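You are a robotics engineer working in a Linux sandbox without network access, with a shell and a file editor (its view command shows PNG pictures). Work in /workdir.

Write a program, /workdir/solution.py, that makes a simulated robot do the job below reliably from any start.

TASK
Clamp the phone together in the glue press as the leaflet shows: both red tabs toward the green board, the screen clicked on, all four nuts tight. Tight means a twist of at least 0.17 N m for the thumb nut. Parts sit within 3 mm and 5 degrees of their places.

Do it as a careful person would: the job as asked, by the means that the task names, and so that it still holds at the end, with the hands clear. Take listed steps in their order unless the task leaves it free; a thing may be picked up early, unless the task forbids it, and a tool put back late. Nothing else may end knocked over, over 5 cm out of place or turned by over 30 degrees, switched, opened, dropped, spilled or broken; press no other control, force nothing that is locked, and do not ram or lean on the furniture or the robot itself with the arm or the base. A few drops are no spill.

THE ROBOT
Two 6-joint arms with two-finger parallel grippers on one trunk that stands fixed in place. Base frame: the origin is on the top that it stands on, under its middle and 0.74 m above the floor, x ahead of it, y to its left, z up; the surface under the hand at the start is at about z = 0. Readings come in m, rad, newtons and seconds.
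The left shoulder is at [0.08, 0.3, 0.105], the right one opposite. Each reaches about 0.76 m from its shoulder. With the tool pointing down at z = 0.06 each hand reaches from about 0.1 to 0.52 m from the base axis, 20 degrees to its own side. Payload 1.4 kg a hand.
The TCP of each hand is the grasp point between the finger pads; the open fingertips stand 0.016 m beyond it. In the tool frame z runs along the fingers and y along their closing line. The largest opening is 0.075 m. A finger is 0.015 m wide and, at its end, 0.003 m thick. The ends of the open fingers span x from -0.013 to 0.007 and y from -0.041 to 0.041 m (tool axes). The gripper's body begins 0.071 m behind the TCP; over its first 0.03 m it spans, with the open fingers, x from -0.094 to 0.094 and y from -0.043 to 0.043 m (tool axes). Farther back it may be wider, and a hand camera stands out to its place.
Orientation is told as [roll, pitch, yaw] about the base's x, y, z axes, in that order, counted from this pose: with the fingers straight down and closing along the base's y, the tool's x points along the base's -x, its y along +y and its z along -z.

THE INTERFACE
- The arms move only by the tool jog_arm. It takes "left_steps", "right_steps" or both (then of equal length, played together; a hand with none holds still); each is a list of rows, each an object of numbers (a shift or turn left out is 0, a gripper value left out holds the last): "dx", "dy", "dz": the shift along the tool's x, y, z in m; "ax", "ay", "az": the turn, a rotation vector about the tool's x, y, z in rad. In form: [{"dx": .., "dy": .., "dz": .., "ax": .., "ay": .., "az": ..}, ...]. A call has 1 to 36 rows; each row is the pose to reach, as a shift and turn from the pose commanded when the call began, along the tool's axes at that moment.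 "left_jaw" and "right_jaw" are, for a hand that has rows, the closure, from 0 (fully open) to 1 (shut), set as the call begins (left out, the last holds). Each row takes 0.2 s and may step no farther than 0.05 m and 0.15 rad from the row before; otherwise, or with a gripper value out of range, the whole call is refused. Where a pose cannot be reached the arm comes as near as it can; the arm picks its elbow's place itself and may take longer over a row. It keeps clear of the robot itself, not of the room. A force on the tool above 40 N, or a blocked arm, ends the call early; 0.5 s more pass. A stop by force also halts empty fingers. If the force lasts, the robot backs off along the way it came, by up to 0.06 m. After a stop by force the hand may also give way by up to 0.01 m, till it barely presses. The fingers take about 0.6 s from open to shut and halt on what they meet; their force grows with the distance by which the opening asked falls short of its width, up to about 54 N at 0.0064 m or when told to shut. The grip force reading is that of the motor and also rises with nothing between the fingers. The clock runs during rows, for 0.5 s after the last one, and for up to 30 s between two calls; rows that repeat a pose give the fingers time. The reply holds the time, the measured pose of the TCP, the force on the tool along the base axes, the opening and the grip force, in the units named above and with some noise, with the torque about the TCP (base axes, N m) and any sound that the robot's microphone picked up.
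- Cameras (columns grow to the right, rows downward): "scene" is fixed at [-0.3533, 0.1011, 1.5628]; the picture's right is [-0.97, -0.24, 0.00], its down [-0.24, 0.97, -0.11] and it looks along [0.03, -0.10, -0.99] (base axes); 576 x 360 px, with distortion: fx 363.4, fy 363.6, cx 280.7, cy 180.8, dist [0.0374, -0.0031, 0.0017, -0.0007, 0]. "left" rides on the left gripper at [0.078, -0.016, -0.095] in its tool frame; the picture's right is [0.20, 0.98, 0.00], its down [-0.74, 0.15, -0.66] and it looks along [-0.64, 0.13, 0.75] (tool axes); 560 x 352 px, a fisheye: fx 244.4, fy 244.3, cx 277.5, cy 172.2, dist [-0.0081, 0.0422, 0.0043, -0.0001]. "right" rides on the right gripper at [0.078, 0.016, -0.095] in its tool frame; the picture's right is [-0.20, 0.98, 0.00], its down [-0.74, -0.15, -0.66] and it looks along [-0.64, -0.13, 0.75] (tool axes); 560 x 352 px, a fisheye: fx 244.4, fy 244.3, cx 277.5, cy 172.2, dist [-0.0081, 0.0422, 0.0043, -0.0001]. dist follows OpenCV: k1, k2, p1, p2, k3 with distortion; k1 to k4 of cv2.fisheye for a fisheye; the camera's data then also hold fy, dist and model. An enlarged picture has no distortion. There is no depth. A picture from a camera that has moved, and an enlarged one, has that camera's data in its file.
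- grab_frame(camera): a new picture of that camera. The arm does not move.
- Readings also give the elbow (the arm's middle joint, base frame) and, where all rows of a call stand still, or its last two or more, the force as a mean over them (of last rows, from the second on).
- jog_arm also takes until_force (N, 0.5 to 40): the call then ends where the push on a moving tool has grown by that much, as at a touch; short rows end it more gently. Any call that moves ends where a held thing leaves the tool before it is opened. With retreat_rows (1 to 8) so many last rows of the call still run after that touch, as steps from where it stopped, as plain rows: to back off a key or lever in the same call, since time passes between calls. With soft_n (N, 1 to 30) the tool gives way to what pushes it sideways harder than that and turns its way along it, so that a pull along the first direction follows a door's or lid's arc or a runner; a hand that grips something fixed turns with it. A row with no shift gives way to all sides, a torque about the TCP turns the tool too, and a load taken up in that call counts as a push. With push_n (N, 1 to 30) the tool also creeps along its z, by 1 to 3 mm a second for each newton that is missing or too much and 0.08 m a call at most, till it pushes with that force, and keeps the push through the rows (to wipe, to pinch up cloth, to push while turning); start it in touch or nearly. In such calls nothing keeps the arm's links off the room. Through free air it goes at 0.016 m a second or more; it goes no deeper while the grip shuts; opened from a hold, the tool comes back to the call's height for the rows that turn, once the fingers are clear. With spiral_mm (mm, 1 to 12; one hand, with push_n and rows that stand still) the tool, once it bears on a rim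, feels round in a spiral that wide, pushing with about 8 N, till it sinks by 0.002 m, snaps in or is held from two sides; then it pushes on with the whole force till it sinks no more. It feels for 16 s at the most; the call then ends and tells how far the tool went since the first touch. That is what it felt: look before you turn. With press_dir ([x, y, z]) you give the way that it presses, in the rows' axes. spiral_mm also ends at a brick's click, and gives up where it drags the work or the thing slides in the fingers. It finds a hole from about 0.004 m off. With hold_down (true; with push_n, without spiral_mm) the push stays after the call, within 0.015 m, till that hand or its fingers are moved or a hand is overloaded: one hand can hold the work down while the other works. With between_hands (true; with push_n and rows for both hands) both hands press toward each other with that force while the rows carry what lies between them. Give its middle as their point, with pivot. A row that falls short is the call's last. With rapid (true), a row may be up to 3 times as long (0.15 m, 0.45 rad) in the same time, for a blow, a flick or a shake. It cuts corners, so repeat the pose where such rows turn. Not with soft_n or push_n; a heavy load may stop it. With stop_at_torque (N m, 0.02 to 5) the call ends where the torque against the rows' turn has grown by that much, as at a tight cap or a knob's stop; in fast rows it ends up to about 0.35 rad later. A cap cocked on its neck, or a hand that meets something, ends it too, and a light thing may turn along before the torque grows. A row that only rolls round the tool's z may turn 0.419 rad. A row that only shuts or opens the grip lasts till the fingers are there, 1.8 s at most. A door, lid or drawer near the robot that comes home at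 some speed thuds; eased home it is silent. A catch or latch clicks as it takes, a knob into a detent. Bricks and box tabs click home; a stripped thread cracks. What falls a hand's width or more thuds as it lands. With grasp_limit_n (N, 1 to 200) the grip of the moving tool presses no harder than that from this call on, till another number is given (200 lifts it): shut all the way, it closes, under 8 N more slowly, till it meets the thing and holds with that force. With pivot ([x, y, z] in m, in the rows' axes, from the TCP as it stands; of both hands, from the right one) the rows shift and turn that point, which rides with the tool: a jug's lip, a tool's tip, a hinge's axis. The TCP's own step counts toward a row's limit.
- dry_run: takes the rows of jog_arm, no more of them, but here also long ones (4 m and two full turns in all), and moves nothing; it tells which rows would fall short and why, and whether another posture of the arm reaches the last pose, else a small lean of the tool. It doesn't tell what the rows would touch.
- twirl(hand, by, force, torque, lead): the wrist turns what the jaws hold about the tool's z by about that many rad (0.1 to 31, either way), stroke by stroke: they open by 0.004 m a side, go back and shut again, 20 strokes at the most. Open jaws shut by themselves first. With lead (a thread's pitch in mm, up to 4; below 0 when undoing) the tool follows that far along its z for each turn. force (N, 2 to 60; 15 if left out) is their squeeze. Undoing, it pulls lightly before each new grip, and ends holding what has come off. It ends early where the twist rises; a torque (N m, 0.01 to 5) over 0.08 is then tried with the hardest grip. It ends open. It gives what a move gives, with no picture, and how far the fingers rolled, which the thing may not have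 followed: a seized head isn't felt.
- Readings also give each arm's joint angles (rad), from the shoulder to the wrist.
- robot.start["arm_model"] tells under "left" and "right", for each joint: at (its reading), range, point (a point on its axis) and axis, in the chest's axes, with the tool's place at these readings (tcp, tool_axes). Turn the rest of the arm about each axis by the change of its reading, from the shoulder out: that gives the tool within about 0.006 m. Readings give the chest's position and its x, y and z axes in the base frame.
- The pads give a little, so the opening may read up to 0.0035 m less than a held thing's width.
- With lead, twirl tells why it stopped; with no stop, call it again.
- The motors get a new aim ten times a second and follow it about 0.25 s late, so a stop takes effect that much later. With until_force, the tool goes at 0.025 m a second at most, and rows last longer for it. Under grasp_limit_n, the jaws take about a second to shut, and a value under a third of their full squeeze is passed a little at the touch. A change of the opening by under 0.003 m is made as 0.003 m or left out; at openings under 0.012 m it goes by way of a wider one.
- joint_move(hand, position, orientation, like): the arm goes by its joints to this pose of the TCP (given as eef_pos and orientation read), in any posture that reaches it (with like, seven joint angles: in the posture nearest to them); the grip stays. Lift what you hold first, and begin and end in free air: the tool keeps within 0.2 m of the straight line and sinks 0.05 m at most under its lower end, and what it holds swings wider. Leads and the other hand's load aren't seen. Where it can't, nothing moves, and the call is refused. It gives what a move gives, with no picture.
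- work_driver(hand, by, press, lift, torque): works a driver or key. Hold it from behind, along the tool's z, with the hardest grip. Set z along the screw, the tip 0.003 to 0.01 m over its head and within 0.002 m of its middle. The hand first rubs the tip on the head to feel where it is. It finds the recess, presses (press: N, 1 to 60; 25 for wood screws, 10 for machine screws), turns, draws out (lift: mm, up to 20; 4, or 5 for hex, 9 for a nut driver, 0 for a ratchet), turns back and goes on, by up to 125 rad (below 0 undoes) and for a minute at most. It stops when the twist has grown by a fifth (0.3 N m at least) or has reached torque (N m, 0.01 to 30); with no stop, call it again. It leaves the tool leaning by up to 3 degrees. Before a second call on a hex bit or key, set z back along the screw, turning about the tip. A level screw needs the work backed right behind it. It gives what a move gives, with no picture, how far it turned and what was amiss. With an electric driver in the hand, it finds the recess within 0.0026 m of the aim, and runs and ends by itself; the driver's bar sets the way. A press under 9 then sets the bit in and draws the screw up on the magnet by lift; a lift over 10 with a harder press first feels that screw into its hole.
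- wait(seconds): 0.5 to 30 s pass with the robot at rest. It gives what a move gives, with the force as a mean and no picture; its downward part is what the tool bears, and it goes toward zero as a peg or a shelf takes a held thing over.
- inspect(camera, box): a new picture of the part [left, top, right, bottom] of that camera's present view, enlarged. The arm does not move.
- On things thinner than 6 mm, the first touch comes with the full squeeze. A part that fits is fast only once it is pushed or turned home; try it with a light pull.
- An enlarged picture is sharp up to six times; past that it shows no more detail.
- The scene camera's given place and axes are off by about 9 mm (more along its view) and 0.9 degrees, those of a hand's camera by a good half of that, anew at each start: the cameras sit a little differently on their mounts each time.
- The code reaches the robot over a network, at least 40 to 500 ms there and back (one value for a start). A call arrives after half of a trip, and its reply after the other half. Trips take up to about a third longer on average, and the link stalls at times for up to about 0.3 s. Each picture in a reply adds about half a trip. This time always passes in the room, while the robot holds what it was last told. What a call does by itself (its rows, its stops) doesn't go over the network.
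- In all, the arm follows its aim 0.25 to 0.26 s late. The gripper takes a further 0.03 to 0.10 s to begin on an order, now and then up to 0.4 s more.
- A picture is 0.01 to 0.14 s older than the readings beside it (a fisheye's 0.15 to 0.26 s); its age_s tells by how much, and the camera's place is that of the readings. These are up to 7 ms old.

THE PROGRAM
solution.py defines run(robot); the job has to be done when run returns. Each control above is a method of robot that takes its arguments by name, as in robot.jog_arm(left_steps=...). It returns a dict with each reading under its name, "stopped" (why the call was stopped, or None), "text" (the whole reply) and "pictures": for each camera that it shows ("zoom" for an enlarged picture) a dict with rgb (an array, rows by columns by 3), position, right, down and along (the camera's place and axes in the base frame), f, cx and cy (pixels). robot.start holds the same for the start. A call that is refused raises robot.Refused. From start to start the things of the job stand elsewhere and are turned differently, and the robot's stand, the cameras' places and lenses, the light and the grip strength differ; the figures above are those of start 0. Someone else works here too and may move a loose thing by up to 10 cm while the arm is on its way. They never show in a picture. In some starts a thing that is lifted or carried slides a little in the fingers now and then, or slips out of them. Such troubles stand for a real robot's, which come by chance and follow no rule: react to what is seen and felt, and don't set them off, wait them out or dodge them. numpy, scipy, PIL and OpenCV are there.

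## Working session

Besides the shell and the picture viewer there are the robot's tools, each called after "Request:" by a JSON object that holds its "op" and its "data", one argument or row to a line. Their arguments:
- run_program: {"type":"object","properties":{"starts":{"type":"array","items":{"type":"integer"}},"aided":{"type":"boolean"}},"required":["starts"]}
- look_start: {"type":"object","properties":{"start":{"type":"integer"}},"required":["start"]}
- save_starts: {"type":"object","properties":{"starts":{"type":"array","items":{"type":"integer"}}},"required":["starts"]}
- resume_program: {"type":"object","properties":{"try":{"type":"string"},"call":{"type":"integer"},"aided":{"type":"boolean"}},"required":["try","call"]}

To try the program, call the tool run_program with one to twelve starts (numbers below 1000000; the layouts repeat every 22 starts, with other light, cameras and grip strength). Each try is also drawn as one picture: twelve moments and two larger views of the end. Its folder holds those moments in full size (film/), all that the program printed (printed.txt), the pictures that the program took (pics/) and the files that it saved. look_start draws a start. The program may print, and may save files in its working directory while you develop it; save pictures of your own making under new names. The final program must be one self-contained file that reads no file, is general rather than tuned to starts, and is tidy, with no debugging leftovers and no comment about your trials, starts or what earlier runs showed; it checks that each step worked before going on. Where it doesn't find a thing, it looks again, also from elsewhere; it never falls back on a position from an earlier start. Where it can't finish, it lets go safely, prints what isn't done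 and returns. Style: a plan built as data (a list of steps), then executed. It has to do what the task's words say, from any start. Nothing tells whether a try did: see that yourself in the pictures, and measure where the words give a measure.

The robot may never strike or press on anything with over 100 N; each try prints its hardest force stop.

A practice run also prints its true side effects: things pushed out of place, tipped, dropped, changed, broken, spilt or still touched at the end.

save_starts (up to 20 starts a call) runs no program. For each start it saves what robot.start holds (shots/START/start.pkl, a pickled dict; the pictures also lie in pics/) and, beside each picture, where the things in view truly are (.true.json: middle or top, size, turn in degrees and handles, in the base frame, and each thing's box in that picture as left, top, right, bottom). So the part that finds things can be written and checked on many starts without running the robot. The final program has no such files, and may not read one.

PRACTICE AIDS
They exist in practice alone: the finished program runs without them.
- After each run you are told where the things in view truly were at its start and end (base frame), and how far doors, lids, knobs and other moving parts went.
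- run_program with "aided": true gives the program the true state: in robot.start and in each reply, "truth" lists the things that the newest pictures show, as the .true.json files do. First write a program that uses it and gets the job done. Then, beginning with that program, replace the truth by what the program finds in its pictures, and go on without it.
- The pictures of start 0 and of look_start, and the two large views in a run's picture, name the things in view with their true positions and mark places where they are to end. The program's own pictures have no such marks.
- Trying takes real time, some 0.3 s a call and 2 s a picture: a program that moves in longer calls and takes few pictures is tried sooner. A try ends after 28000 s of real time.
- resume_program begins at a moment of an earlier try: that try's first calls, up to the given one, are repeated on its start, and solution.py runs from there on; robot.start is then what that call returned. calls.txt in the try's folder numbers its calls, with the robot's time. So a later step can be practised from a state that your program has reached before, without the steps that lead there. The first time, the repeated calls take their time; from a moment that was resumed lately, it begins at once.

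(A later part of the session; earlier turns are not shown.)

```bash
cd /workdir; cat dev/p3_vision.py
```

```text
# ---------------------------------------------------------------- pictures

HUES = {"red": (357, 13, 0.5), "orange": (24, 10, 0.6), "brass": (45, 11, 0.56),
        "green": (130, 35, 0.3), "blue": (224, 19, 0.27)}
SHADES = {*HUES, "black", "inside", "grey"}
GLOSSY = ["red", "orange"]
TABLE_COLOUR = np.array([165, 155, 130], np.float32)


def ramp(value, low, high):
    return np.clip((value - low) / (high - low), 0, 1)


class View:
    """One picture, with its colours scaled by balance, where its camera stood, and what rides on that."""

    def __init__(self, picture, pose, balance=1.0, riders=()):
        self.image = cv2.GaussianBlur(picture["rgb"].astype(np.float32) * np.float32(balance), (0, 0), 0.7)
        self.f, self.centre = picture["f"], np.array([picture["cx"], picture["cy"]]) - 0.5
        self.fisheye = picture["dist"] if picture.get("model") == "fisheye" else None
        self.pose, self.riders = pose, riders
        self.size = np.array(self.image.shape[1::-1])
        self.hsv = cv2.cvtColor(self.image, cv2.COLOR_RGB2HSV)
        self.shades = {}

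    def pixels(self, plane):
        """Pixels of points on the plane at unit distance before the camera."""
        if self.fisheye is not None:
            plane = fisheye_bend(plane, self.fisheye)
        return plane * self.f + self.centre

    def project(self, points):
        local = carry(inverse(self.pose), points)
        return self.pixels(local[..., :2] / np.maximum(local[..., 2:], 1e-4))

    def at_height(self, pixels, height):
        """The points at that height which these pixels show."""
        plane = (pixels - self.centre) / self.f
        if self.fisheye is not None:
            table = np.tan(np.linspace(0, 1.4, 200))
            bent = fisheye_bend(table[:, None], self.fisheye)[:, 0]
            plane = unit(plane) * np.interp(norm(plane), bent, table)[..., None]
        rays = plane @ self.pose[:3, :2].T + self.pose[:3, 2]
        return self.pose[:3, 3] + rays * (height - self.pose[2, 3]) / np.minimum(rays[..., 2:], -1e-3)

    def scale(self, point):
        """Pixels to a metre of level ground near that point."""
        origin, *steps = self.project(point + MM * np.array([[0, 0, 0], [1, 0, 0], [0, 1, 0]]))
        return np.sqrt(abs(np.linalg.det(steps - origin))) / MM

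    def shows(self, pixels, margin=2):
        inside = np.all((pixels > margin) & (pixels < self.size - 1 - margin), axis=-1)
        return inside if self.fisheye is None else inside & (norm(pixels - self.centre) < 1.12 * self.f)

    def shade(self, colour):
        """How much each pixel looks like that colour, from 0 to 1."""
        if colour not in self.shades:
            hue, saturation, value = np.moveaxis(self.hsv, 2, 0)
            if colour in HUES:
                middle, spread, least = HUES[colour]
                shade = (ramp(np.abs(wrapped(hue - middle, 360)), spread * 1.2, spread * 0.8)
                         * ramp(saturation, least - 0.08, least + 0.08) * ramp(value, 18, 30))
            elif colour == "black":
                shade = ramp(value, 75, 50) * ramp(saturation * value, 24, 14)
            elif colour == "inside":
                shade = ramp(value, 105, 75) * ramp(saturation * value, 40, 25)
            elif colour == "grey":
                warmth = (self.image[..., 0] - self.image[..., 2]) / np.maximum(value, 1)
                shade = ramp(value, 60, 85) * ramp(saturation, 0.3, 0.2) * ramp(warmth, 0.14, 0.08)
            else:
                shade = (ramp(np.abs(hue - 42), 30, 20) * ramp(np.abs(saturation - 0.27), 0.22, 0.16)
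                         * ramp(value, 45, 65))
            self.shades[colour] = shade.astype(np.float32)
        return self.shades[colour]


def camera_pose(picture):
    return frame(picture["position"], nearest_rotation(np.c_[picture["right"], picture["down"], picture["along"]]))


def colour_balance(picture):
    """The scaling that gives the table in this picture its standard colour."""
    view = View(picture, camera_pose(picture))
    pixels = view.project(table_grid(0.01))
    pixels = pixels[view.shows(pixels)][None]
    (hue, saturation, value), colours = sample(view.hsv, pixels)[0].T, sample(view.image, pixels)[0]
    warm = (np.abs(hue - 45) < 45) & (saturation < 0.5) & (value > 0.6 * np.percentile(value, 70))
    return TABLE_COLOUR / np.median(colours[warm] if warm.sum() > 50 else colours, axis=0)


def table_grid(step):
    """Points on the part of the table where the hands can work."""
    x, y = np.meshgrid(np.arange(-0.06, 0.57, step), np.arange(-0.54, 0.54, step))
    return np.c_[x.ravel(), y.ravel(), np.zeros(x.size)]


def fisheye_bend(plane, dist):
    radius = np.maximum(norm(plane), 1e-9)
    angle = np.arctan(radius)
    return plane * (angle * np.polyval([*dist[::-1], 1], angle ** 2) / radius)[..., None]


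def sample(image, pixels):
    pixels = pixels.astype(np.float32)
    return cv2.remap(image, pixels[..., 0], pixels[..., 1], cv2.INTER_LINEAR, borderMode=cv2.BORDER_REPLICATE)


def first_hits(camera, plane, scene):
    """Depth and colour of what the rays through these points meet first; scene holds (model, pose)."""
    rays = np.c_[plane, np.ones(len(plane))]
    depth, colour = np.full(len(rays), np.inf), np.full(len(rays), "", "U8")
    for model, pose in scene:
        local = inverse(pose) @ camera
        eye, turned = local[:3, 3], rays @ local[:3, :3].T
        near = np.flatnonzero(norm(np.cross(unit(turned), model.middle - eye)) < model.radius)
        if len(near):
            way, met = model.cast(eye, turned[near])
            closer = way < depth[near]
            depth[near[closer]], colour[near[closer]] = way[closer], met[closer]
    return depth, colour


def visible_edges(view, model, pose, scene):
    """The model's edge points that the view should show: index, place and outward normal."""
    local = inverse(view.pose) @ pose
    eye = inverse(local)[:3, 3]
    facing = [np.sum(n * unit(eye - model.points), 1) for n in model.normals]
    grazing = (np.sum(model.normals[0] * model.normals[1], 1) < 0.5) & (np.maximum(*facing) < 0.15) & np.isin(model.colours, GLOSSY)
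    index = np.flatnonzero(np.where(model.rim, facing[0] > 0.15, ((facing[0] > 0) != (facing[1] > 0)) & ~grazing))
    points = carry(local, model.points[index])
    plane = points[:, :2] / np.maximum(points[:, 2:], 1e-4)
    keep = (points[:, 2] > 0.02) & view.shows(view.pixels(plane), 4)
    index, points, plane = index[keep], points[keep], plane[keep]

    def seen(directions):
        turned = directions @ local[:3, :3].T
        return turned[:, :2] - plane * turned[:, 2:]

    along = seen(model.tangents[index])
    normal = unit(along[:, ::-1] * [1, -1])
    inward = np.where((facing[0][index] > 0)[:, None], model.inward[0][index], model.inward[1][index])
    normal *= -np.sign(np.sum(normal * seen(inward), 1))[:, None]
    side = normal * 2.5 / view.f
    depth, colour = first_hits(view.pose, np.vstack([plane, plane + side, plane - side]), [(model, pose)])
    depth, colour = depth.reshape(3, -1), colour.reshape(3, -1)
    keep = (depth[0] > points[:, 2] - 1.5 * MM) & (norm(along) > 0.2)
    keep &= model.rim[index] & (colour[1] != model.colours[index]) | ~model.rim[index] & (
        (colour[1] != model.colours[index]) & (depth[1] > points[:, 2] - 8 * MM))
    scene = [*scene, *((rider, view.pose @ place) for rider, place in view.riders)]
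    if scene:
        depth, colour = first_hits(view.pose, np.vstack([plane + 2 * side, plane - 2 * side]), scene)
        keep &= depth.reshape(2, -1).min(0) > points[:, 2] - 1.5 * MM
        keep &= colour[:len(plane)] != model.colours[index]
    return index[keep], plane[keep], normal[keep]


def match_edges(view, model, pose, scene, reach):
    """Looks up to reach pixels across each visible edge point for that edge in the picture.

    Gives the points' indices, their normals, how far out the edge lies and how clear it is.
    """
    index, plane, normal = visible_edges(view, model, pose, scene)
    if not len(index):
        return index, normal, np.zeros(0), np.zeros(0)
    steps = np.arange(-reach - 4, reach + 5)
    pixels = view.pixels(plane[:, None] + normal[:, None] * steps[:, None] / view.f)
    profile = sample(view.image, pixels)
    change = np.zeros(profile.shape[:2])
    change[:, 1:-1] = norm(profile[:, 2:] - profile[:, :-2]) / 2
    score = change / (change + 0.08 * norm(profile) + 3)
    for colour in set(model.colours[index]) & SHADES:
        rows = model.colours[index] == colour
        shade = sample(view.shade(colour), pixels[rows])
        fall = np.zeros(shade.shape)
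        fall[:, 4:-4] = (shade[:, :-8] + shade[:, 1:-7] + shade[:, 2:-6]
                         - shade[:, 8:] - shade[:, 7:-1] - shade[:, 6:-2]) / 3
        score[rows] *= (0.12 if reach > 4 else 0.25 if colour in HUES else 0.5) + np.maximum(fall, 0)
    peak = (change >= np.roll(change, 1, 1)) & (change > np.roll(change, -1, 1)) & (change > 1.5)
    score *= peak * view.shows(pixels, 1) * (np.abs(steps) <= reach) * np.exp(-0.5 * (steps / reach) ** 2)
    rows, best = np.arange(len(index)), np.clip(score.argmax(1), 1, len(steps) - 2)
    before, at, after = (change[rows, best + k] for k in (-1, 0, 1))
    offset = steps[best] + np.clip(0.5 * (before - after) / np.minimum(before - 2 * at + after, -1e-6), -0.5, 0.5)
    return index, normal, offset, np.minimum(score[rows, best] / 0.25, 1)


class Fit:
    """A fitted pose: the share and number of edge points that agree, their weight, and its information matrix."""

    def __init__(self, pose, support, count, weight, information):
        self.pose, self.support, self.count, self.weight, self.information = pose, support, count, weight, information


def fit_pose(views, model, start, spread, scene=(), reaches=(12, 6, 3, 2), expected=None):
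    """Moves the model from start until its edges lie on the pictures' edges.

    spread is how far the pose may lie from the expected one: six standard deviations along the
    outer axes, or a covariance matrix.
    """
    pose, expected = start, start if expected is None else expected
    prior = np.linalg.inv(spread) if np.ndim(spread) == 2 else np.diag(1 / np.square(spread))
    for reach in reaches:
        slopes, offsets, clarity = [], [], []
        for view in views:
            index, normal, offset, clear = match_edges(view, model, pose, scene, reach)
            world = carry(pose, model.points[index])
            local = carry(inverse(view.pose), world)
            pull = np.c_[normal, -np.sum(normal * local[:, :2], 1) / local[:, 2]] * view.f / local[:, 2:]
            pull = pull @ view.pose[:3, :3].T
            slopes.append(np.c_[pull, np.cross(world - pose[:3, 3], pull)])
            offsets.append(offset)
            clarity.append(clear)
        slopes, offsets, clarity = np.vstack(slopes), np.concatenate(offsets), np.concatenate(clarity)
        step, rest = np.zeros(6), offsets
        for width in np.geomspace(reach * 1.5, max(1.2, reach * 0.35), 6):
            weight = clarity * np.maximum(1 - (rest / width) ** 2, 0) ** 2 / max(1.0, reach * 0.4) ** 2
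            information = slopes.T @ (slopes * weight[:, None])
            step = np.linalg.solve(information + prior, slopes.T @ (weight * offsets) + prior @ gap(expected, pose))
            rest = offsets - slopes @ step
        pose = nudged(pose, step)
    agree = (np.abs(rest) < 1.3) & (clarity > 0.25)
    strain = gap(pose, expected)
    weight = np.sum(agree * clarity * (1 - 0.3 * rest ** 2)) - 0.5 * strain @ prior @ strain
    return Fit(pose, agree.sum() / max(len(agree), 1), int(agree.sum()), weight, information)


def fit_closely(views, model, pose, spread, scene, far=4 * MM):
    """The best of several fits that begin at the pose and around it, and find edges up to far from it."""
    camera = views[0].pose
    reach = int(np.clip(far * views[0].f / norm(pose[:3, 3] - camera[:3, 3]), 10, 45))
    shifts = np.vstack([np.zeros(3), np.eye(3), -np.eye(3)]) * [0.5 * far, 0.5 * far, far] @ camera[:3, :3].T
    fits = [fit_pose(views, model, frame(shift) @ pose, spread, scene, (*first, 8, 5, 3, 2), pose)
            for shift, first in [(shifts[0], (reach, reach, reach // 2))] + [(shift, (reach // 2,)) for shift in shifts]]
    return max(fits, key=lambda fit: fit.weight)


def likeness(view, kind, pose, scene, probe, shifts=np.zeros((1, 2))):
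    """How well the kind's colours end at its edges, from -1 to 1, for each shift in the picture."""
    index, plane, normal = visible_edges(view, kind.model, pose, scene)
    across = normal * max(2.6 / view.f, probe / norm(pose[:3, 3] - view.pose[:3, 3]))
    total = np.zeros(len(shifts))
    for colour in kind.colours:
        rows = np.flatnonzero(kind.model.colours[index] == colour)
        rows = rows[::len(rows) // 50 + 1]
        if len(rows) > 5:
            inner, outer = (sample(view.shade(colour), view.pixels(plane[rows] + side * across[rows]) + shifts[:, None])
                            for side in (-1, 1))
            total += (inner - outer).mean(1)
    return total / len(kind.colours)


def patches(view, kind):
    """The outlines of patches that have the kind's first colour and about its size."""
    mask = (view.shade(kind.colours[0]) > 0.5).astype(np.uint8)
    count, labels, stats, centres = cv2.connectedComponentsWithStats(mask)
    for label in 1 + np.flatnonzero(stats[1:, cv2.CC_STAT_AREA] > 15):
        point = view.at_height(centres[label], kind.spot[2])
        area = stats[label, cv2.CC_STAT_AREA] / view.scale(point) ** 2
        steep = unit(view.pose[:3, 3] - point)[2] > 0.45
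        if steep and -0.09 < point[0] < 0.64 and abs(point[1]) < 0.6 and 0.25 < area / kind.area < 5:
            yield cv2.convexHull(np.argwhere(labels == label)[:, ::-1].astype(np.int32))


def guesses(view, kind, outline, height, scene):
    """Level poses at that height for a thing whose spot lies within the outline, best first."""
    step = max(2 * MM, kind.model.radius / 22)
    middle = view.at_height(outline[:, 0].mean(0), height + kind.spot[2])
    stride = max(1, int(step * view.scale(middle)))
    mask = cv2.fillConvexPoly(np.zeros(view.size[::-1], np.uint8), outline, 1)
    places = np.vstack([np.argwhere(mask[::stride, ::stride])[:, ::-1] * stride, outline[:1, 0]]).astype(float)
    turns = np.arange(0, 2 * np.pi / kind.symmetry, 2 * step / kind.model.radius) if kind.symmetry else [0.0]
    found = []
    for yaw in turns:
        scores = likeness(view, kind, flat(*middle, yaw) @ frame(-kind.spot), scene, 1.3 * step,
                          places - view.project(middle))
        for _ in range(STOCK.get(kind, 1)):
            best = scores.argmax()
            point = view.at_height(places[best], height + kind.spot[2])
            found.append((scores[best], flat(*point, yaw) @ frame(-kind.spot)))
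            scores = np.where(norm(places - places[best]) < 8 * stride, -1, scores)
    return [pose for score, pose in sorted(found, key=lambda pair: -pair[0]) if score > 0.25]


def refit(view, kind, pose, scene, shift, turn, tilt=None):
    """Fits a thing that lies within about that shift and turn of the pose; None if it isn't there."""
    tilt = turn if tilt is None else tilt
    distance = norm(pose[:3, 3] - view.pose[:3, 3])
    reach = int(np.clip(1.5 * np.hypot(shift, turn * kind.model.radius) * view.f / distance, 4, 40))
    reaches = [r for r in (reach, reach * 2 // 3, reach // 3) if r > 3] + [3, 2]
    spread = [shift] * 3 + [tilt, tilt, turn if kind.symmetry else 0.001]
    fit = fit_pose([view], kind.model, pose, spread, scene, reaches)
    fit.likeness = likeness(view, kind, fit.pose, scene, 1.5 * MM)[0]
    sharpness = min(1, view.scale(fit.pose[:3, 3]) * MM / 1.2)
    fit.merit = fit.count * (fit.support - 0.4) * fit.likeness * sharpness
    return fit if fit.support > 0.5 and fit.count > 15 and fit.likeness > 0.3 else None


def fit_resting(view, kind, pose, scene, shift=3 * MM):
    """Fits a thing in a close picture: level, unless it clearly leans. None if it isn't there."""
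    turn = 0.04 if kind.symmetry else 0.001
    level = fit_closely([view], kind.model, levelled(pose), [shift] * 3 + [0.012, 0.012, turn], scene)
    leaning = fit_closely([view], kind.model, pose, [2 * shift] * 3 + [0.15, 0.15, 2 * turn], scene, 8 * MM)
    fit = leaning if leaning.weight > 1.12 * level.weight + 3 else level
    good = fit.support > 0.55 and fit.count > 20 and likeness(view, kind, fit.pose, scene, 1.5 * MM)[0] > 0.25
    return fit if good else None


def alike(kind, pose, other, shift, turn):
    """Whether two poses of a thing are the same but for that shift and turn."""
    step = gap(pose, other)
    yaw = wrapped(yaw_of(pose) - yaw_of(other), 2 * np.pi / kind.symmetry) if kind.symmetry else 0
    return norm(step[:3]) < shift and abs(yaw) < turn and norm(pose[:3, 2] - other[:3, 2]) < turn


def plainly_shows(view, kind, pose, scene):
    """Whether a thing in that pose would show large enough, from above, and mostly uncovered."""
    middle = carry(pose, kind.model.middle)
    if not view.shows(view.project(carry(pose, kind.spot)), 8) or unit(view.pose[:3, 3] - middle)[2] < 0.6:
        return False
    edges = len(visible_edges(view, kind.model, pose, scene)[0])
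    return view.scale(middle) * MM > 0.7 and edges > 0.15 * len(kind.model.points)


def heights_behind(view, outline, scene):
    """The heights at which a thing that shows within the outline may lie on the scene's things."""
    local = carry(inverse(view.pose), view.at_height(np.vstack([outline[:, 0], outline[:, 0].mean(0)]), 0))
    plane = local[:, :2] / local[:, 2:]
    depth = first_hits(view.pose, plane, scene)[0]
    met = np.isfinite(depth)
    heights = carry(view.pose, np.c_[plane, np.ones(len(plane))][met] * depth[met, None])[:, 2]
    return np.arange(0.019, heights.max(initial=0) + 0.007, 0.012)


def detect(view, kind, scene, height=7 * MM, skip=lambda point: False):
    """Fits of the things of this kind that the view may show, best first; but not at points to skip."""
    found = []
    for outline in patches(view, kind):
        levels = [height, *heights_behind(view, outline, scene)]
        if any(all(map(skip, view.at_height(outline[:, 0], level + kind.spot[2]))) for level in levels):
            continue
        for level in levels:
            tried = []
            for pose in guesses(view, kind, outline, level, scene):
                if len(tried) < 2 + STOCK.get(kind, 1) and not any(alike(kind, pose, other, 0.012, 0.35) for other in tried):
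                    tried.append(pose)
                    found.append(refit(view, kind, pose, scene, 5 * MM, 0.07))
    return sorted(filter(None, found), key=lambda fit: -fit.merit)
```

```bash
cd /workdir; cat dev/p4_arm.py
```

```text
# ---------------------------------------------------------------- one arm

JOINTS = [0, 1, 3, 4, 5, 6]
FRICTION = np.array([0.002, 0.0045, 0.003, 0.007, 0.01, 0.008])
SHAKE = np.array([0.008, 0.012, 0.012, 0.026, 0.03, 0.03])
# Joint offsets, joint gains, the arm's base and the camera's mount.
ERROR_SPREAD = np.r_[[0.03] * 6, [0.01] * 6, 0.03, 0.03, 0.001, 0.002, 0.002, 0.015, 0.006, 0.006, 0.009, [0.012] * 3]
SIGHTING_NOISE = np.diag(np.square([0.0005] * 3 + [0.003] * 3))
LEVER = np.array([1, 1, 1, 0.05, 0.05, 0.05])
WIDEST, TOUCH = 0.075, 14.0
ROW_KEYS = ("dx", "dy", "dz", "ax", "ay", "az")


class Arm:
    """An arm's kinematics, the errors of its readings, and its plain moves.

    Joint angles are always readings. chain gives the pose that is read with them; camera and tool
    give the true poses, as far as the errors are known.
    """

    def __init__(self, robot, hand, sounds):
        start, model = robot.start, robot.start["arm_model"][hand]
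        chest = np.array(start["chest position"])
        self.robot, self.hand, self.side = robot, hand, 1 if hand == "left" else -1
        self.points, self.axes = np.array(model["point"])[JOINTS] + chest, unit(np.array(model["axis"])[JOINTS])
        self.home = np.array(model["at"])[JOINTS]
        self.lowest, self.highest = (np.array(model["range"])[JOINTS] + [0.04, -0.04]).T
        self.lowest[2] = 0.6
        self.tcp = frame(model["tcp"] + chest, nearest_rotation(np.array(model["tool_axes"]).T))
        self.sounds, self.drag = sounds, [0.06]
        self.read(start)
        self.command = self.chain(self.joints)[0]
        self.mount = inverse(self.command) @ camera_pose(start["pictures"][hand])
        self.fingers = inverse(self.mount)
        self.balance = colour_balance(start["pictures"][hand])
        self.sightings, self.calibrated, self.parked = [], False, False
        self.load, self.grip = None, None
        self.spread = ERROR_SPREAD.copy()
        self.set_errors(np.zeros(len(ERROR_SPREAD)))

    # Kinematics

    def skeleton(self, joints):
        """The pose that is read at these joint angles, and the places and axes of the joints."""
        turned, shift, points, axes = np.eye(3), np.zeros(3), np.zeros((6, 3)), np.zeros((6, 3))
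        for k, change in enumerate(joints - self.home):
            points[k], axes[k] = turned @ self.points[k] + shift, turned @ self.axes[k]
            turned = turned @ rotation(self.axes[k] * change)
            shift = points[k] - turned @ self.points[k]
        return frame(shift, turned) @ self.tcp, points, axes

    def chain(self, joints):
        """The pose that is read at these joint angles, and its slope by each of them."""
        pose, points, axes = self.skeleton(joints)
        (a, b, c), (x, y, z) = axes.T, (pose[:3, 3] - points).T
        return pose, np.array([b * z - c * y, c * x - a * z, a * y - b * x, a, b, c])

    def set_errors(self, errors):
        self.errors = errors
        self.base, self.true_mount = nudged(np.eye(4), errors[12:18]), self.mount @ nudged(np.eye(4), errors[18:])

    def flange(self, joints):
        pose, slopes = self.chain(joints + self.errors[:6] + self.errors[6:12] * (joints - self.home))
        return self.base @ pose, slopes

    def camera(self, joints=None):
        return self.flange(self.joints if joints is None else joints)[0] @ self.true_mount

    def tool(self, joints=None):
        return self.camera(joints) @ self.fingers

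    def rest(self, swing):
        """The joint angles of the arm drawn in, and swung outward by that angle."""
        return np.array([swing * self.side * self.axes[0, 2], 0.1, 1.85, 1.45, np.pi / 2, 0])

    def spare(self, joints):
        """How far the joints are from the ends of their ranges."""
        return np.minimum(joints - self.lowest, self.highest - joints).min()

    def azimuth(self, point):
        return np.arctan2(*(point - self.points[0])[1::-1])

    def nearest(self, goal, seed=None):
        """The joint angles that bring the tool as near to the pose as their ranges allow."""
        if seed is None:
            azimuth = self.azimuth(goal[:3, 3] - 0.044 * goal[:3, 0])
            roll = wrapped(yaw_of(goal[:3, :3] @ DOWN) - azimuth)
            seed = np.array([azimuth * self.axes[0, 2], 0.5, 1.4, 1.2, np.pi / 2, roll * self.axes[5, 2]])
        joints, to_tool = np.clip(seed, self.lowest, self.highest), self.true_mount @ self.fingers
        for _ in range(16):
            flange, slopes = self.flange(joints)
            miss, slopes = gap(goal, flange @ to_tool) * LEVER, slopes * LEVER[:, None]
            for _ in range(3):
                step = np.linalg.solve(slopes.T @ slopes + 1e-6 * np.eye(6), slopes.T @ miss)
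                held = (joints <= self.lowest) & (step < -1e-9) | (joints >= self.highest) & (step > 1e-9)
                if not held.any():
                    break
                slopes[:, held] = 0
            joints = np.clip(joints + step / max(1, np.abs(step).max() / 0.4), self.lowest, self.highest)
            if np.abs(step).max() < 2e-4:
                break
        return joints

    def solve(self, goal, seed=None):
        """The joint angles for a true pose of the tool, or None where it is out of reach."""
        joints = self.nearest(goal, seed)
        return joints if norm(gap(goal, self.tool(joints)) * LEVER) < 0.15 * MM else None

    def learn(self, seen, information, press):
        """Refines the errors from a fit of the press, made with the camera where it is believed to be."""
        weight = np.linalg.inv(4 * np.linalg.inv(information + np.eye(6)) + SIGHTING_NOISE)
        self.sightings.append((self.joints, inverse(self.camera()) @ seen, weight))
        self.relearn(press)

    def relearn(self, press):
        for _ in range(3):
            normal, pull = np.diag(self.spread ** -2.0), -self.errors / self.spread ** 2
            for joints, relative, weight in self.sightings:
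                flange, slopes = self.flange(joints)
                camera = flange @ self.true_mount
                seen = camera @ relative
                slopes = moving_with(seen[:3, 3], flange) @ slopes
                slopes = np.hstack([slopes, slopes * (joints - self.home), moving_with(seen[:3, 3], self.base),
                                    moving_with(seen[:3, 3], camera) @ np.kron(np.eye(2), camera[:3, :3])])
                miss = gap(press, seen)
                weight = weight / max(1, miss @ weight @ miss / 20)
                normal, pull = normal + slopes.T @ weight @ slopes, pull + slopes.T @ weight @ miss
            self.set_errors(self.errors + np.linalg.solve(normal, pull))

    # Readings and pictures

    def read(self, reply):
        """Takes the joint angles from a reply, sharpened by its finer reading of the pose."""
        self.reply, self.opening = reply, reply[self.hand + "_gripper_width"]
        self.listen(reply)
        joints = np.array(reply[self.hand + "_joint angles"])[JOINTS]
        axes = Rotation.from_euler("xyz", reply[self.hand + "_orientation"]).as_matrix() @ DOWN
        pose, slopes = self.chain(joints)
        trust = np.array([8, 8, 8, 0.7, 0.7, 0.7])
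        miss, slopes = gap(frame(reply[self.hand + "_eef_pos"], axes), pose) * trust, slopes * trust[:, None]
        self.joints = joints + np.linalg.solve(slopes.T @ slopes + np.eye(6), slopes.T @ miss)

    def listen(self, reply):
        self.sounds += re.findall("snap|pop|crack", str(reply.get("heard")))
        return reply

    def twist(self):
        """The torque against a clockwise turn of the upright hand, with the wrist's own drag in it."""
        return self.reply[self.hand + "_ft_torque"][2]

    def holds(self):
        return -5 * MM < self.opening - self.load.kind.span(self.grip) < 4 * MM

    def look(self, points=None):
        """A picture from this hand: all that it sees, or enlarged around the points."""
        riders = [(hand_model(round(self.opening / MM)), self.fingers)]
        if points is None:
            picture = self.listen(self.robot.grab_frame(camera=self.hand))["pictures"][self.hand]
            return View(picture, self.camera(), self.balance, riders)
        whole = View(self.robot.start["pictures"][self.hand], self.camera())
        local = carry(inverse(whole.pose), points)
        plane = np.clip(local[:, :2] / np.maximum(local[:, 2:], 1e-3), -1.0, 1.0)
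        middle, half = (plane.max(0) + plane.min(0)) / 2, max(0.3, np.ptp(plane, axis=0).max() / 2 * 1.06)
        low, high = whole.pixels(middle + np.array([[-half, 0], [half, 0]]))
        row = np.clip((low[1] + high[1]) / 2, 8, whole.size[1] - 8)
        box = np.clip([low[0], row - 8, high[0], row + 8], 0, np.tile(whole.size, 2))
        reply = self.listen(self.robot.inspect(camera=self.hand, box=[int(round(edge)) for edge in box]))
        return View(reply["pictures"]["zoom"], self.camera(), self.balance, riders)

    def find_fingers(self, views):
        """Fits the open fingertips, which stand still in the pictures while the background changes."""
        tips = hand_model(round(self.opening / MM), tips_only=True)
        bright = np.percentile([view.image for view in views], 85, axis=0)
        camera = frame(self.true_mount[:3, 3], self.mount[:3, :3])
        still = View({**self.robot.start["pictures"][self.hand], "rgb": bright}, camera)
        spread = [8 * MM] * 3 + [0.006] * 3
        fits = [fit_pose([still], tips, frame(np.multiply(shift, 8 * MM)), spread, (), (12, 8, 5, 3, 2), np.eye(4))
                for shift in itertools.product((0, 1, -1), repeat=3)]
        best = max(fits, key=lambda fit: fit.count)
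        if best.support < 0.6:
            raise Trouble(f"the {self.hand} camera does not show its fingers")
        self.fingers = inverse(camera) @ best.pose
        sharp = self.look(carry(self.tool(), tips.corners))
        sharp.pose, sharp.riders = camera, ()
        self.fingers = inverse(camera) @ fit_pose([still, sharp], tips, best.pose, spread, (), (5, 3, 2), np.eye(4)).pose
        self.mount = frame(inverse(self.fingers)[:3, 3], self.mount[:3, :3])
        self.spread[18:21], self.errors[18:21] = MM, 0

    def body(self, joints=None):
        """The hand and what it holds, as (model, pose) pairs."""
        tool = self.tool(joints)
        held = [(self.load.kind.model, tool @ self.grip)] if self.load else []
        return [(hand_model(round(self.opening / MM)), tool)] + held

    # Moves

    def play(self, path, **options):
        """Commands each of these joint angles for a row. Returns whether no stop ended that."""
        poses = [self.chain(joints)[0] for joints in path]
        rows = []
        for before, pose in zip([self.command] + poses, poses):
            step = gap(pose, before)
            count = int(max(norm(step[:3]) / 0.047, norm(step[3:]) / 0.145) / (3 if "rapid" in options else 1)) + 1
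            rows += [nudged(before, step * (k + 1) / count) for k in range(count)]
        for first in range(0, len(rows), 36):
            steps = [gap(inverse(self.command) @ pose, np.eye(4)) for pose in rows[first:first + 36]]
            options[self.hand + "_steps"] = [dict(zip(ROW_KEYS, map(float, step))) for step in steps]
            self.read(self.robot.jog_arm(**options))
            self.command = rows[first:first + 36][-1]
            stopped = self.reply["stopped"]
            if stopped:
                say('  STOP', self.reply[self.hand + '_contact_force'], self.reply[self.hand + '_ft_torque'], self.opening)
                self.relax()
            if self.load and not self.holds():
                raise Trouble(f"the {self.load.kind.name} is not in the fingers")
            if stopped:
                return False
        return True

    def relax(self):
        """Commands the pose in which the arm stands. That ends any push, and makes the command known again."""
        self.command = self.chain(self.joints)[0]
        with contextlib.suppress(self.robot.Refused):
            self.read(self.robot.joint_move(hand=self.hand, position=self.reply[self.hand + "_eef_pos"],
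                                            orientation=self.reply[self.hand + "_orientation"],
                                            like=self.reply[self.hand + "_joint angles"]))

    def push(self, force, rows, **options):
        """Presses straight down with that force. Returns the tool's pose under that load."""
        down = self.tool()[:3, :3].T @ (0, 0, -1)
        self.read(self.robot.jog_arm(**{self.hand + "_steps": [{"dz": 0.0}] * rows}, push_n=force,
                                     press_dir=[float(part) for part in down], **options))
        pressed = self.tool()
        say('  push', force, options, self.reply[self.hand + '_contact_force'])
        self.relax()
        return pressed

    def jaw(self, opening, **options):
        return {self.hand + "_jaw": float(np.clip(1 - opening / WIDEST, 0, 1)), **options}

    def lead(self, goal, start=None):
        """The command that brings each joint from start to the goal in spite of its friction."""
        return goal + FRICTION * np.clip((goal - (self.joints if start is None else start)) / 0.002, -1, 1)

    def glide(self, goal, stride=3 * MM, **options):
        """Goes slowly and straight to these joint angles. Returns the tool's remaining gap to them."""
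        count = int(norm(gap(self.tool(goal), self.tool()) * LEVER) / stride) + 1
        end = self.lead(goal)
        self.play([end + (self.joints - goal) * (count - k - 1) / count for k in range(count)] + [end] * 2, **options)
        return gap(self.tool(goal), self.tool())

    def reach(self, goal, stride=3 * MM, tolerance=2 * MM):
        """Glides until it touches something. The joints' friction can feel like that, so it goes on while it gains."""
        miss = gap(self.tool(goal), self.tool())
        for _ in range(3):
            before, miss = norm(miss[:3]), self.glide(goal, stride, until_force=TOUCH)
            if norm(miss[:3]) < tolerance or norm(miss[:3]) > before - MM:
                break
        return miss

    def rise(self, height):
        self.glide(self.nearest(raised(self.tool(), height), self.joints), 5 * MM)

    def shift_jaws(self, opening, **options):
        """Opens or shuts the fingers while the arm holds its command."""
        self.read(self.robot.jog_arm(**{self.hand + "_steps": [{"dz": 0.0}] * 2}, **self.jaw(opening, **options)))

    def settle(self, goal, shake=SHAKE, tolerance=0.6 * MM, tries=3):
        """Comes to rest at these joint angles, with a dying shake that frees the joints' friction."""
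        swings = [goal + shake * size * (-1) ** k for k, size in enumerate(np.linspace(1, 0.28, 6))]
        for _ in range(tries):
            if not self.play([joints for joints in swings for _ in range(2)] + [goal] * 3):
                raise Trouble("the hand met something")
            miss = gap(self.chain(goal)[0], self.chain(self.joints)[0])
            size = norm(miss * LEVER)
            self.command = nudged(self.command, -miss * 0.3)
            if size < tolerance:
                return
```

```bash
cd /workdir; cat dev/p5_bench.py
```

```text
# ---------------------------------------------------------------- the bench: what lies where

CRUISE, CELL = 0.082, 0.003
TRUNK = Model([prism(circle(60, -30, sides=12), 0, 600, "black"), prism(circle(110, -30, sides=12), 0, 30, "black"),
               *(prism(circle(90, 60, y, sides=12), 0, 130, "black") for y in (300, -300)),
               *(prism(rectangle(72, 200, 60, y), 0, 20, "black") for y in (300, -300))], 8.0)
MAST = np.array([[-0.03, 0, 0], [-0.03, 0, 0.6]])
# Balls around the gripper's body, its camera and its fingers, that the robot keeps off itself.
HAND_BALLS = np.array([[-44, -30, -80, 60], [-44, 30, -80, 60], [78, 0, -95, 26], [0, -25, 0, 30], [0, 25, 0, 30]]) * MM
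WALL = Model([prism(rectangle(3000, 200, y=200), 0, 900, "grey", "none")])


class Thing:
    """A part and its pose, with the merit of the picture that gave it. Once in its place, it is done."""

    def __init__(self, kind, pose, merit=0.0):
        self.kind, self.pose, self.merit, self.done = kind, pose, merit, False
        self.trusted = False

    def clearance(self, model, pose):
        return clearance(model, pose, self.kind.model, self.pose)

    def covers(self, point, margin):
        """Whether the point lies over or under its patch of colour."""
        point, patch = carry(inverse(self.pose), point)[:2], self.kind.patch[:, :2]
        return np.all((point > patch.min(0) - margin) & (point < patch.max(0) + margin))

    def rivals(self, other):
        """Whether the two claim the same patch of colour, or the same room."""
        for first, second in ((self, other), (other, self)):
            if first.kind.colours[0] == second.kind.colours[0] and first.covers(carry(second.pose, second.kind.spot), 0.006):
                return True
        return self.kind is other.kind and self.clearance(other.kind.model, other.pose) < -3 * MM


class Bench:
    """Both arms, and what is known about the things on the table."""

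    def __init__(self, robot):
        self.robot, self.sounds = robot, []
        self.arms = [Arm(robot, hand, self.sounds) for hand in HANDS]
        self.press, self.leaflet, self.things, self.missing = None, None, [], []
        self.cells = table_grid(CELL)
        self.bare, self.watched = np.zeros(len(self.cells), bool), np.zeros(len(self.cells), bool)

    def scene(self, *left_out):
        """All that is known to be on the table or in a hand, as (model, pose) pairs."""
        for arm in self.arms:
            if arm.load:
                arm.load.pose = arm.tool() @ arm.grip
        return [(thing.kind.model, thing.pose) for thing in (self.press, self.leaflet, *self.things)
                if thing not in left_out]

    def loose(self, kind=None):
        held = [arm.load for arm in self.arms]
        return [thing for thing in self.things if not thing.done and thing not in held and kind in (None, thing.kind)]

    # Getting about

    def room(self, arm, joints):
        """How far the arm and its load keep from the tall things and from the robot itself."""
        other = self.other(arm)
        tall = [(TRUNK, np.eye(4)), (LEAFLET.model, self.leaflet.pose), (WALL, self.leaflet.pose)]
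        tall += other.body()[:1] if other.parked else []
        tool, points, _ = arm.skeleton(joints)
        balls = np.vstack([points[3:], carry(tool, HAND_BALLS[:, :3])])
        radii = np.r_[[0.075] * 3, HAND_BALLS[:, 3]]
        gaps = [off_line(balls, *MAST) - radii - 0.043, off_line(np.linspace(points[2], points[3], 8), *MAST) - 0.075]
        for foot, shoulder, elbow in (points[:3], other.skeleton(other.joints if other.parked else other.rest(0.5))[1][:3]):
            gaps += [off_line(balls, foot * [1, 1, 0], foot) - radii - 0.058, off_line(balls, shoulder, elbow) - radii - 0.05]
        return min(np.min(gaps), *(clearance(*part, *thing) for part in arm.body(joints) for thing in tall))

    def other(self, arm):
        return self.arms[arm is self.arms[0]]

    def aloft(self, arm, joints, height=CRUISE):
        """The joint angles that lift the hand straight up until all of it is at that height."""
        for _ in range(3):
            lack = height - min(carry(pose, model.corners)[:, 2].min() for model, pose in arm.body(joints))
            if lack < MM:
                break
            joints = arm.nearest(raised(arm.tool(joints), lack), joints)
        return joints

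    def route(self, arm, goal):
        """Joint angles that lead up, across and down to the goal, clear of the tall things."""
        first, last = self.aloft(arm, arm.joints), self.aloft(arm, goal)
        wanted = min(0.02, self.room(arm, first) - 2 * MM, self.room(arm, last) - 2 * MM)

        def moved(joints, radius):
            tool = arm.tool(joints)
            outward = np.r_[tool[:2, 3] - arm.points[0, :2], 0]
            return arm.nearest(frame(unit(outward) * radius - outward) @ tool, joints)

        best = None
        for vias in ([], *([moved(first, radius), moved(last, radius)] for radius in (0.32, 0.24, 0.19))):
            corners = [first, *vias, last]
            across = [self.aloft(arm, joints) for a, b in zip(corners, corners[1:]) for joints in between(arm, a, b)]
            room = min(self.room(arm, joints) for joints in across)
            if best is None or room > best[0]:
                best = room, across
            if room >= wanted:
                break
        if norm(gap(arm.tool(goal), arm.tool()) * [1, 1, 0, 0.05, 0.05, 0.05]) < 0.008:
            return between(arm, arm.joints, goal, 0.02)
        return straight(arm, arm.joints, first) + best[1] + straight(arm, last, goal)

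    def travel(self, arm, goal, **options):
        """Takes the hand to these joint angles, with the other arm out of the way."""
        self.park(self.other(arm))
        self.drive(arm, goal, **options)

    def drive(self, arm, goal, **options):
        arm.parked = False
        if options and self.aloft(arm, arm.joints) is not arm.joints:
            self.drive(arm, self.aloft(arm, arm.joints, CRUISE + 4 * MM))
        for _ in range(2):
            path = [arm.joints] + self.route(arm, goal)
            arrived = arm.play([arm.lead(b, a) for a, b in zip(path, path[1:])] + [arm.lead(goal, path[-2])] * 3, **options)
            if arrived and norm(gap(arm.tool(goal), arm.tool()) * LEVER) < 0.012:
                return
            arm.relax()
        raise Trouble(f"the {arm.hand} arm did not get through")

    def park(self, arm):
        """Draws the arm in and swings it outward as far as there is room."""
        if not arm.parked:
            poses = [arm.rest(swing) for swing in np.linspace(-0.4, 1, 8)]
            free = list(itertools.takewhile(lambda joints: self.room(arm, joints) > 0.025, poses))
            self.drive(arm, (free or poses[:1])[-1], **arm.jaw(WIDEST))
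            arm.parked = True

    def viewpoints(self, arm, point, distances=(0.24,), margin=0.03):
        """Joint angles from which the hand's camera sees the point, clear of the fingers."""
        camera = inverse(arm.fingers)
        sight = camera[:3, :3] @ [0, -np.sin(0.3), np.cos(0.3)]
        for distance, turn, lean, roll in itertools.product(distances, (0, 0.7, -0.7, 1.4, -1.4), (0.1, 0.35, 0.6),
                                                            (0, 0.3, -0.3)):
            axes = (rotation((0, 0, arm.azimuth(point))) @ rotation((roll, -lean, 0)) @ rotation((0, 0, turn)) @ DOWN)
            pose = frame(point - axes @ (camera[:3, 3] + distance * sight), axes)
            joints = arm.solve(pose) if (axes @ sight)[2] < -0.6 else None
            if joints is not None and self.aloft(arm, joints) is joints and self.room(arm, joints) > margin:
                yield joints

    # Getting to know the press and the arms

    def find_press(self):
        """Finds the press in the scene camera. Till the leaflet is measured, the hands shun the space behind it."""
        picture = self.robot.start["pictures"]["scene"]
        camera, balance = camera_pose(picture), colour_balance(picture)
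        whole = View(picture, camera, balance)
        fits = detect(whole, PRESS, (), 0)
        for y in (0.0, 0.2, -0.2):
            if not fits:
                pixels = whole.project(np.array([[x, y + side, 0] for x in (0.05, 0.5) for side in (0.2, -0.2)]))
                box = np.clip(np.r_[pixels.min(0), pixels.max(0)], 0, np.tile(whole.size, 2))
                picture = self.robot.inspect(camera="scene", box=[int(edge) for edge in box])["pictures"]["zoom"]
                fits = detect(View(picture, camera, balance), PRESS, (), 0)
        if not fits:
            raise Trouble("the press is not to be seen")
        pose, yaw = fits[0].pose, yaw_of(fits[0].pose)
        self.press = Thing(PRESS, flat(*pose[:2, 3], 0, yaw if np.sin(yaw) < 0 else yaw + np.pi))
        self.leaflet = Thing(LEAFLET, self.press.pose @ flat(y=0.34))

    def sight_press(self, arm, views):
        """Fits the press in a hand's pictures from one place, and learns from it. Returns its pose as they show it."""
        spread, scene = [2 * MM] * 3 + [0.012] * 3, self.scene(self.press)
        fit = max((fit_pose(views, PRESS.model, self.press.pose, spread, scene, (reach, reach // 2, 5, 3, 2))
                   for reach in (8, 22)), key=lambda fit: fit.weight)
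        say('  press', round(fit.support, 2), fit.count, mm(gap(fit.pose, self.press.pose)), 'f', round(views[0].f))
        if fit.support < 0.6 or fit.count < 60:
            return None
        relative = inverse(views[0].pose) @ fit.pose
        arm.learn(fit.pose, fit.information, self.press.pose)
        for view in views:
            view.pose = arm.camera()
        return arm.camera() @ relative

    def calibrate(self, arm):
        """Looks at the press from several sides, to learn the arm's errors and where its fingers are."""
        views, visited = [], []
        for _ in range(10):
            choices = list(self.viewpoints(arm, self.press.pose[:3, 3], (0.22, 0.28), 0.04 if arm.sightings else 0.07))
            if not visited:
                goal = min(choices, key=lambda joints: norm(joints - arm.joints))
            else:
                goal = max(choices, key=lambda joints: norm((np.array(visited) - joints) * [1, 2, 2, 2, 2, 0.6]).min()
                           - 0.1 * np.abs(joints - arm.joints).max())
            self.travel(arm, goal)
            visited.append(goal)
            view = arm.look()
            views.append((arm.joints, view))
            fit = len(arm.sightings) > 1 and refit(view, PRESS, self.press.pose, self.scene(self.press), 5 * MM, 0.03)
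            for rough in () if fit else detect(view, PRESS, (), 0)[:1]:
                fit = refit(view, PRESS, rough.pose, (), 0.01, 0.05) or rough
            if fit:
                say('  press', round(fit.support, 2), fit.count, mm(gap(fit.pose, self.press.pose)))
                turned = abs(wrapped(yaw_of(fit.pose) - yaw_of(self.press.pose))) > np.pi / 2
                arm.learn(fit.pose @ flat(yaw=np.pi * turned), fit.information, self.press.pose)
            if len(arm.sightings) >= 7:
                break
        else:
            raise Trouble(f"the {arm.hand} camera does not find the press")
        first = not any(other.calibrated for other in self.arms)
        arm.find_fingers([view for _, view in views])
        arm.relearn(self.press.pose)
        if first:
            self.anchor(arm)
        for joints, view in views:
            view.pose, view.riders = arm.camera(joints), [(hand_model(round(arm.opening / MM)), arm.fingers)]
        if first:
            self.find_leaflet([view for _, view in views])
        arm.calibrated = True
        say(arm.hand, 'errors', arm.errors.round(3), 'fingers', mm(gap(arm.true_mount @ arm.fingers, np.eye(4))), 'res', np.std([mm(gap(self.press.pose, arm.camera(q) @ r)) for q, r, w in arm.sightings], 0).round(2))
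        self.notice(*(view for _, view in views))

    def anchor(self, arm):
        """Moves the press, and what was placed by it, to where this arm has found it."""
        shift = inverse(flat(*arm.base[:2, 3], 0, yaw_of(arm.base)))
        for thing in (self.press, self.leaflet):
            thing.pose = shift @ thing.pose
        arm.relearn(self.press.pose)

    def find_leaflet(self, views):
        spread = [0.04, 0.04, 0.002, 0.003, 0.003, 0.06]
        fits = [fit_pose(views, LEAFLET.model, self.leaflet.pose @ flat(x, y), spread, (), (24, 14, 8, 4, 2))
                for x in (-0.08, -0.04, 0, 0.04, 0.08) for y in (-0.05, -0.025, 0, 0.025)]
        best = max(fits, key=lambda fit: fit.count)
        say('leaflet', best.count, round(best.support, 2), mm(gap(inverse(self.press.pose) @ best.pose, np.eye(4))))
        if best.support > 0.45:
            self.leaflet.pose = best.pose

    # Finding the parts

    def notice(self, *views):
        """Brings the loose things, and the map of bare table, up to date with these whole pictures."""
        loose = self.loose()
        settled = [thing for thing in self.things if thing not in loose]
        claims, sure = [], list(settled)
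        for thing in loose:
            plain = [view for view in views if plainly_shows(view, thing.kind, thing.pose, self.scene(thing))]
            fits = filter(None, [refit(view, thing.kind, thing.pose, self.scene(thing), 4 * MM, 0.05) for view in plain])
            best = max(fits, key=lambda fit: fit.merit, default=None)
            if best and (best.merit > 0.5 * thing.merit or not alike(thing.kind, best.pose, thing.pose, 0.008, 0.15)):
                thing.pose, thing.merit = best.pose, best.merit
            if best or not plain:
                claims.append(thing)
            if best and best.support > 0.85 and best.merit > 25:
                thing.trusted = True
                sure.append(thing)
        for view in views:
            for kind in STOCK:
                if sum(thing.kind is kind for thing in sure) < STOCK[kind]:
                    fits = detect(view, kind, self.scene(*loose), skip=functools.partial(self.explained, sure, kind))
                    claims += [Thing(kind, fit.pose, fit.merit) for fit in fits]
        self.things = settled
        for claim in sorted(claims, key=lambda thing: -thing.merit * (1.3 if thing in loose else 1)):
            if (sum(thing.kind is claim.kind for thing in self.things) < STOCK[claim.kind]
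                    and (claim in loose or claim.merit > 8) and not any(map(claim.rivals, self.things))):
                self.things.append(claim)
        for thing in loose:
            if thing not in self.things:
                self.miss(thing)
        for thing in self.loose():
            if thing not in loose:
                self.missing = without([lost for lost in self.missing if lost.kind is thing.kind][:1], self.missing)
        for view in views:
            self.map_table(view)
        say('things', *('\n     %-14s %s merit %.0f%s' % (t.kind.name, mm(gap(t.pose, np.eye(4))).round(), t.merit, '' if t in loose else ' NEW') for t in self.loose() if t not in loose), 'GONE', [t.kind.name for t in loose if t not in self.things])

    def miss(self, thing):
        """Notes that a thing is no longer where it was."""
        self.things = without([thing], self.things)
        if thing.trusted:
            self.missing.append(thing)
            self.watched[norm(self.cells - thing.pose[:3, 3]) < 0.2] = False

    def explained(self, sure, kind, point):
        """Whether the kind's colour at this point belongs to the leaflet's print or to one of the sure things."""
        x, y, _ = carry(inverse(self.leaflet.pose), point)
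        return (y > LEAFLET.model.low[1] + 0.005 and (abs(x) < 0.25 or y > 0.05)
                or any(thing.kind.colours[0] == kind.colours[0] and thing.covers(point, 0.012) for thing in sure))

    def map_table(self, view):
        pixels = view.project(self.cells)
        index = np.flatnonzero(view.shows(pixels) & (unit(view.pose[:3, 3] - self.cells)[:, 2] > 0.6))
        for part in np.array_split(index, len(index) // 20000 + 1) if len(index) else ():
            bare = sample(view.shade("table"), pixels[None, part])[0] > 0.5
            self.bare[part[bare]] = self.watched[part[bare]] = True

    def search(self, origin, found, looks):
        """Looks over the table until found() is true: at the least watched places, and near the origin, first."""
        spots = [np.array([x, y, 0]) for x in (0.03, 0.17, 0.31, 0.45) for y in np.linspace(-0.45, 0.45, 7)]
        spots = [origin * [1, 1, 0]] + [spot for spot in spots if TRUNK.distance(spot[None] + 0.01)[0] > 0.02]
        near = [norm(self.cells - spot) < 0.1 for spot in spots]
        for _ in range(looks):
            if found():
                return
            lack = np.array([1 - self.watched[cells].sum() / max(cells.sum(), 1) for cells in near])
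            if lack.max() < 0.1:
                self.watched[:] = False
            best = np.argmax(lack - 0.8 * norm(spots - spots[0]) - (lack < 0.1))
            self.watched |= near[best]
            self.look_at(spots[best])

    def find(self, kind):
        """Looks for what has gone missing, and for a loose thing of this kind if none is known."""
        for thing in list(self.missing):
            self.search(thing.pose[:3, 3], lambda: thing not in self.missing, 4)
        self.missing = []
        self.search(self.press.pose[:3, 3], lambda: self.loose(kind), 14)
        if not self.loose(kind):
            raise Trouble(f"no {kind.name} is to be seen")

    def look_at(self, point):
        """Takes a whole picture of the table around the point, from as straight above as may be."""
        for arm in sorted(self.arms, key=lambda arm: norm(point - arm.points[0]) + 0.1 * arm.parked):
            choices = list(self.viewpoints(arm, point))
            if choices:
                self.travel(arm, min(choices, key=lambda joints: norm(arm.camera(joints)[:2, 3] - point[:2])
                                     + 0.03 * norm(joints - arm.joints) + 0.04 * random.random()), **arm.jaw(WIDEST))
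                return self.notice(arm.look())


def without(some, things):
    return [thing for thing in things if thing not in some]


def between(arm, start, end, stride=0.04):
    """Joint angles on the direct way from start to end, a row apart; without the start."""
    step = gap(arm.tool(end), arm.tool(start))
    turn = max(np.abs(end - start).max(), norm(step[3:]))
    count = int(max(norm(step[:3]) / stride, abs(end - start)[0] / 0.11, turn / 0.13)) + 1
    return [start + (end - start) * (k + 1) / count for k in range(count)]


def straight(arm, start, end):
    """Joint angles that keep the tool on the straight line from start to end; without the start."""
    if start is end:
        return []
    origin, step, path = arm.tool(start), gap(arm.tool(end), arm.tool(start)), between(arm, start, end, 0.02)
    return [arm.nearest(nudged(origin, step * (k + 1) / len(path)), joints) for k, joints in enumerate(path)]
```

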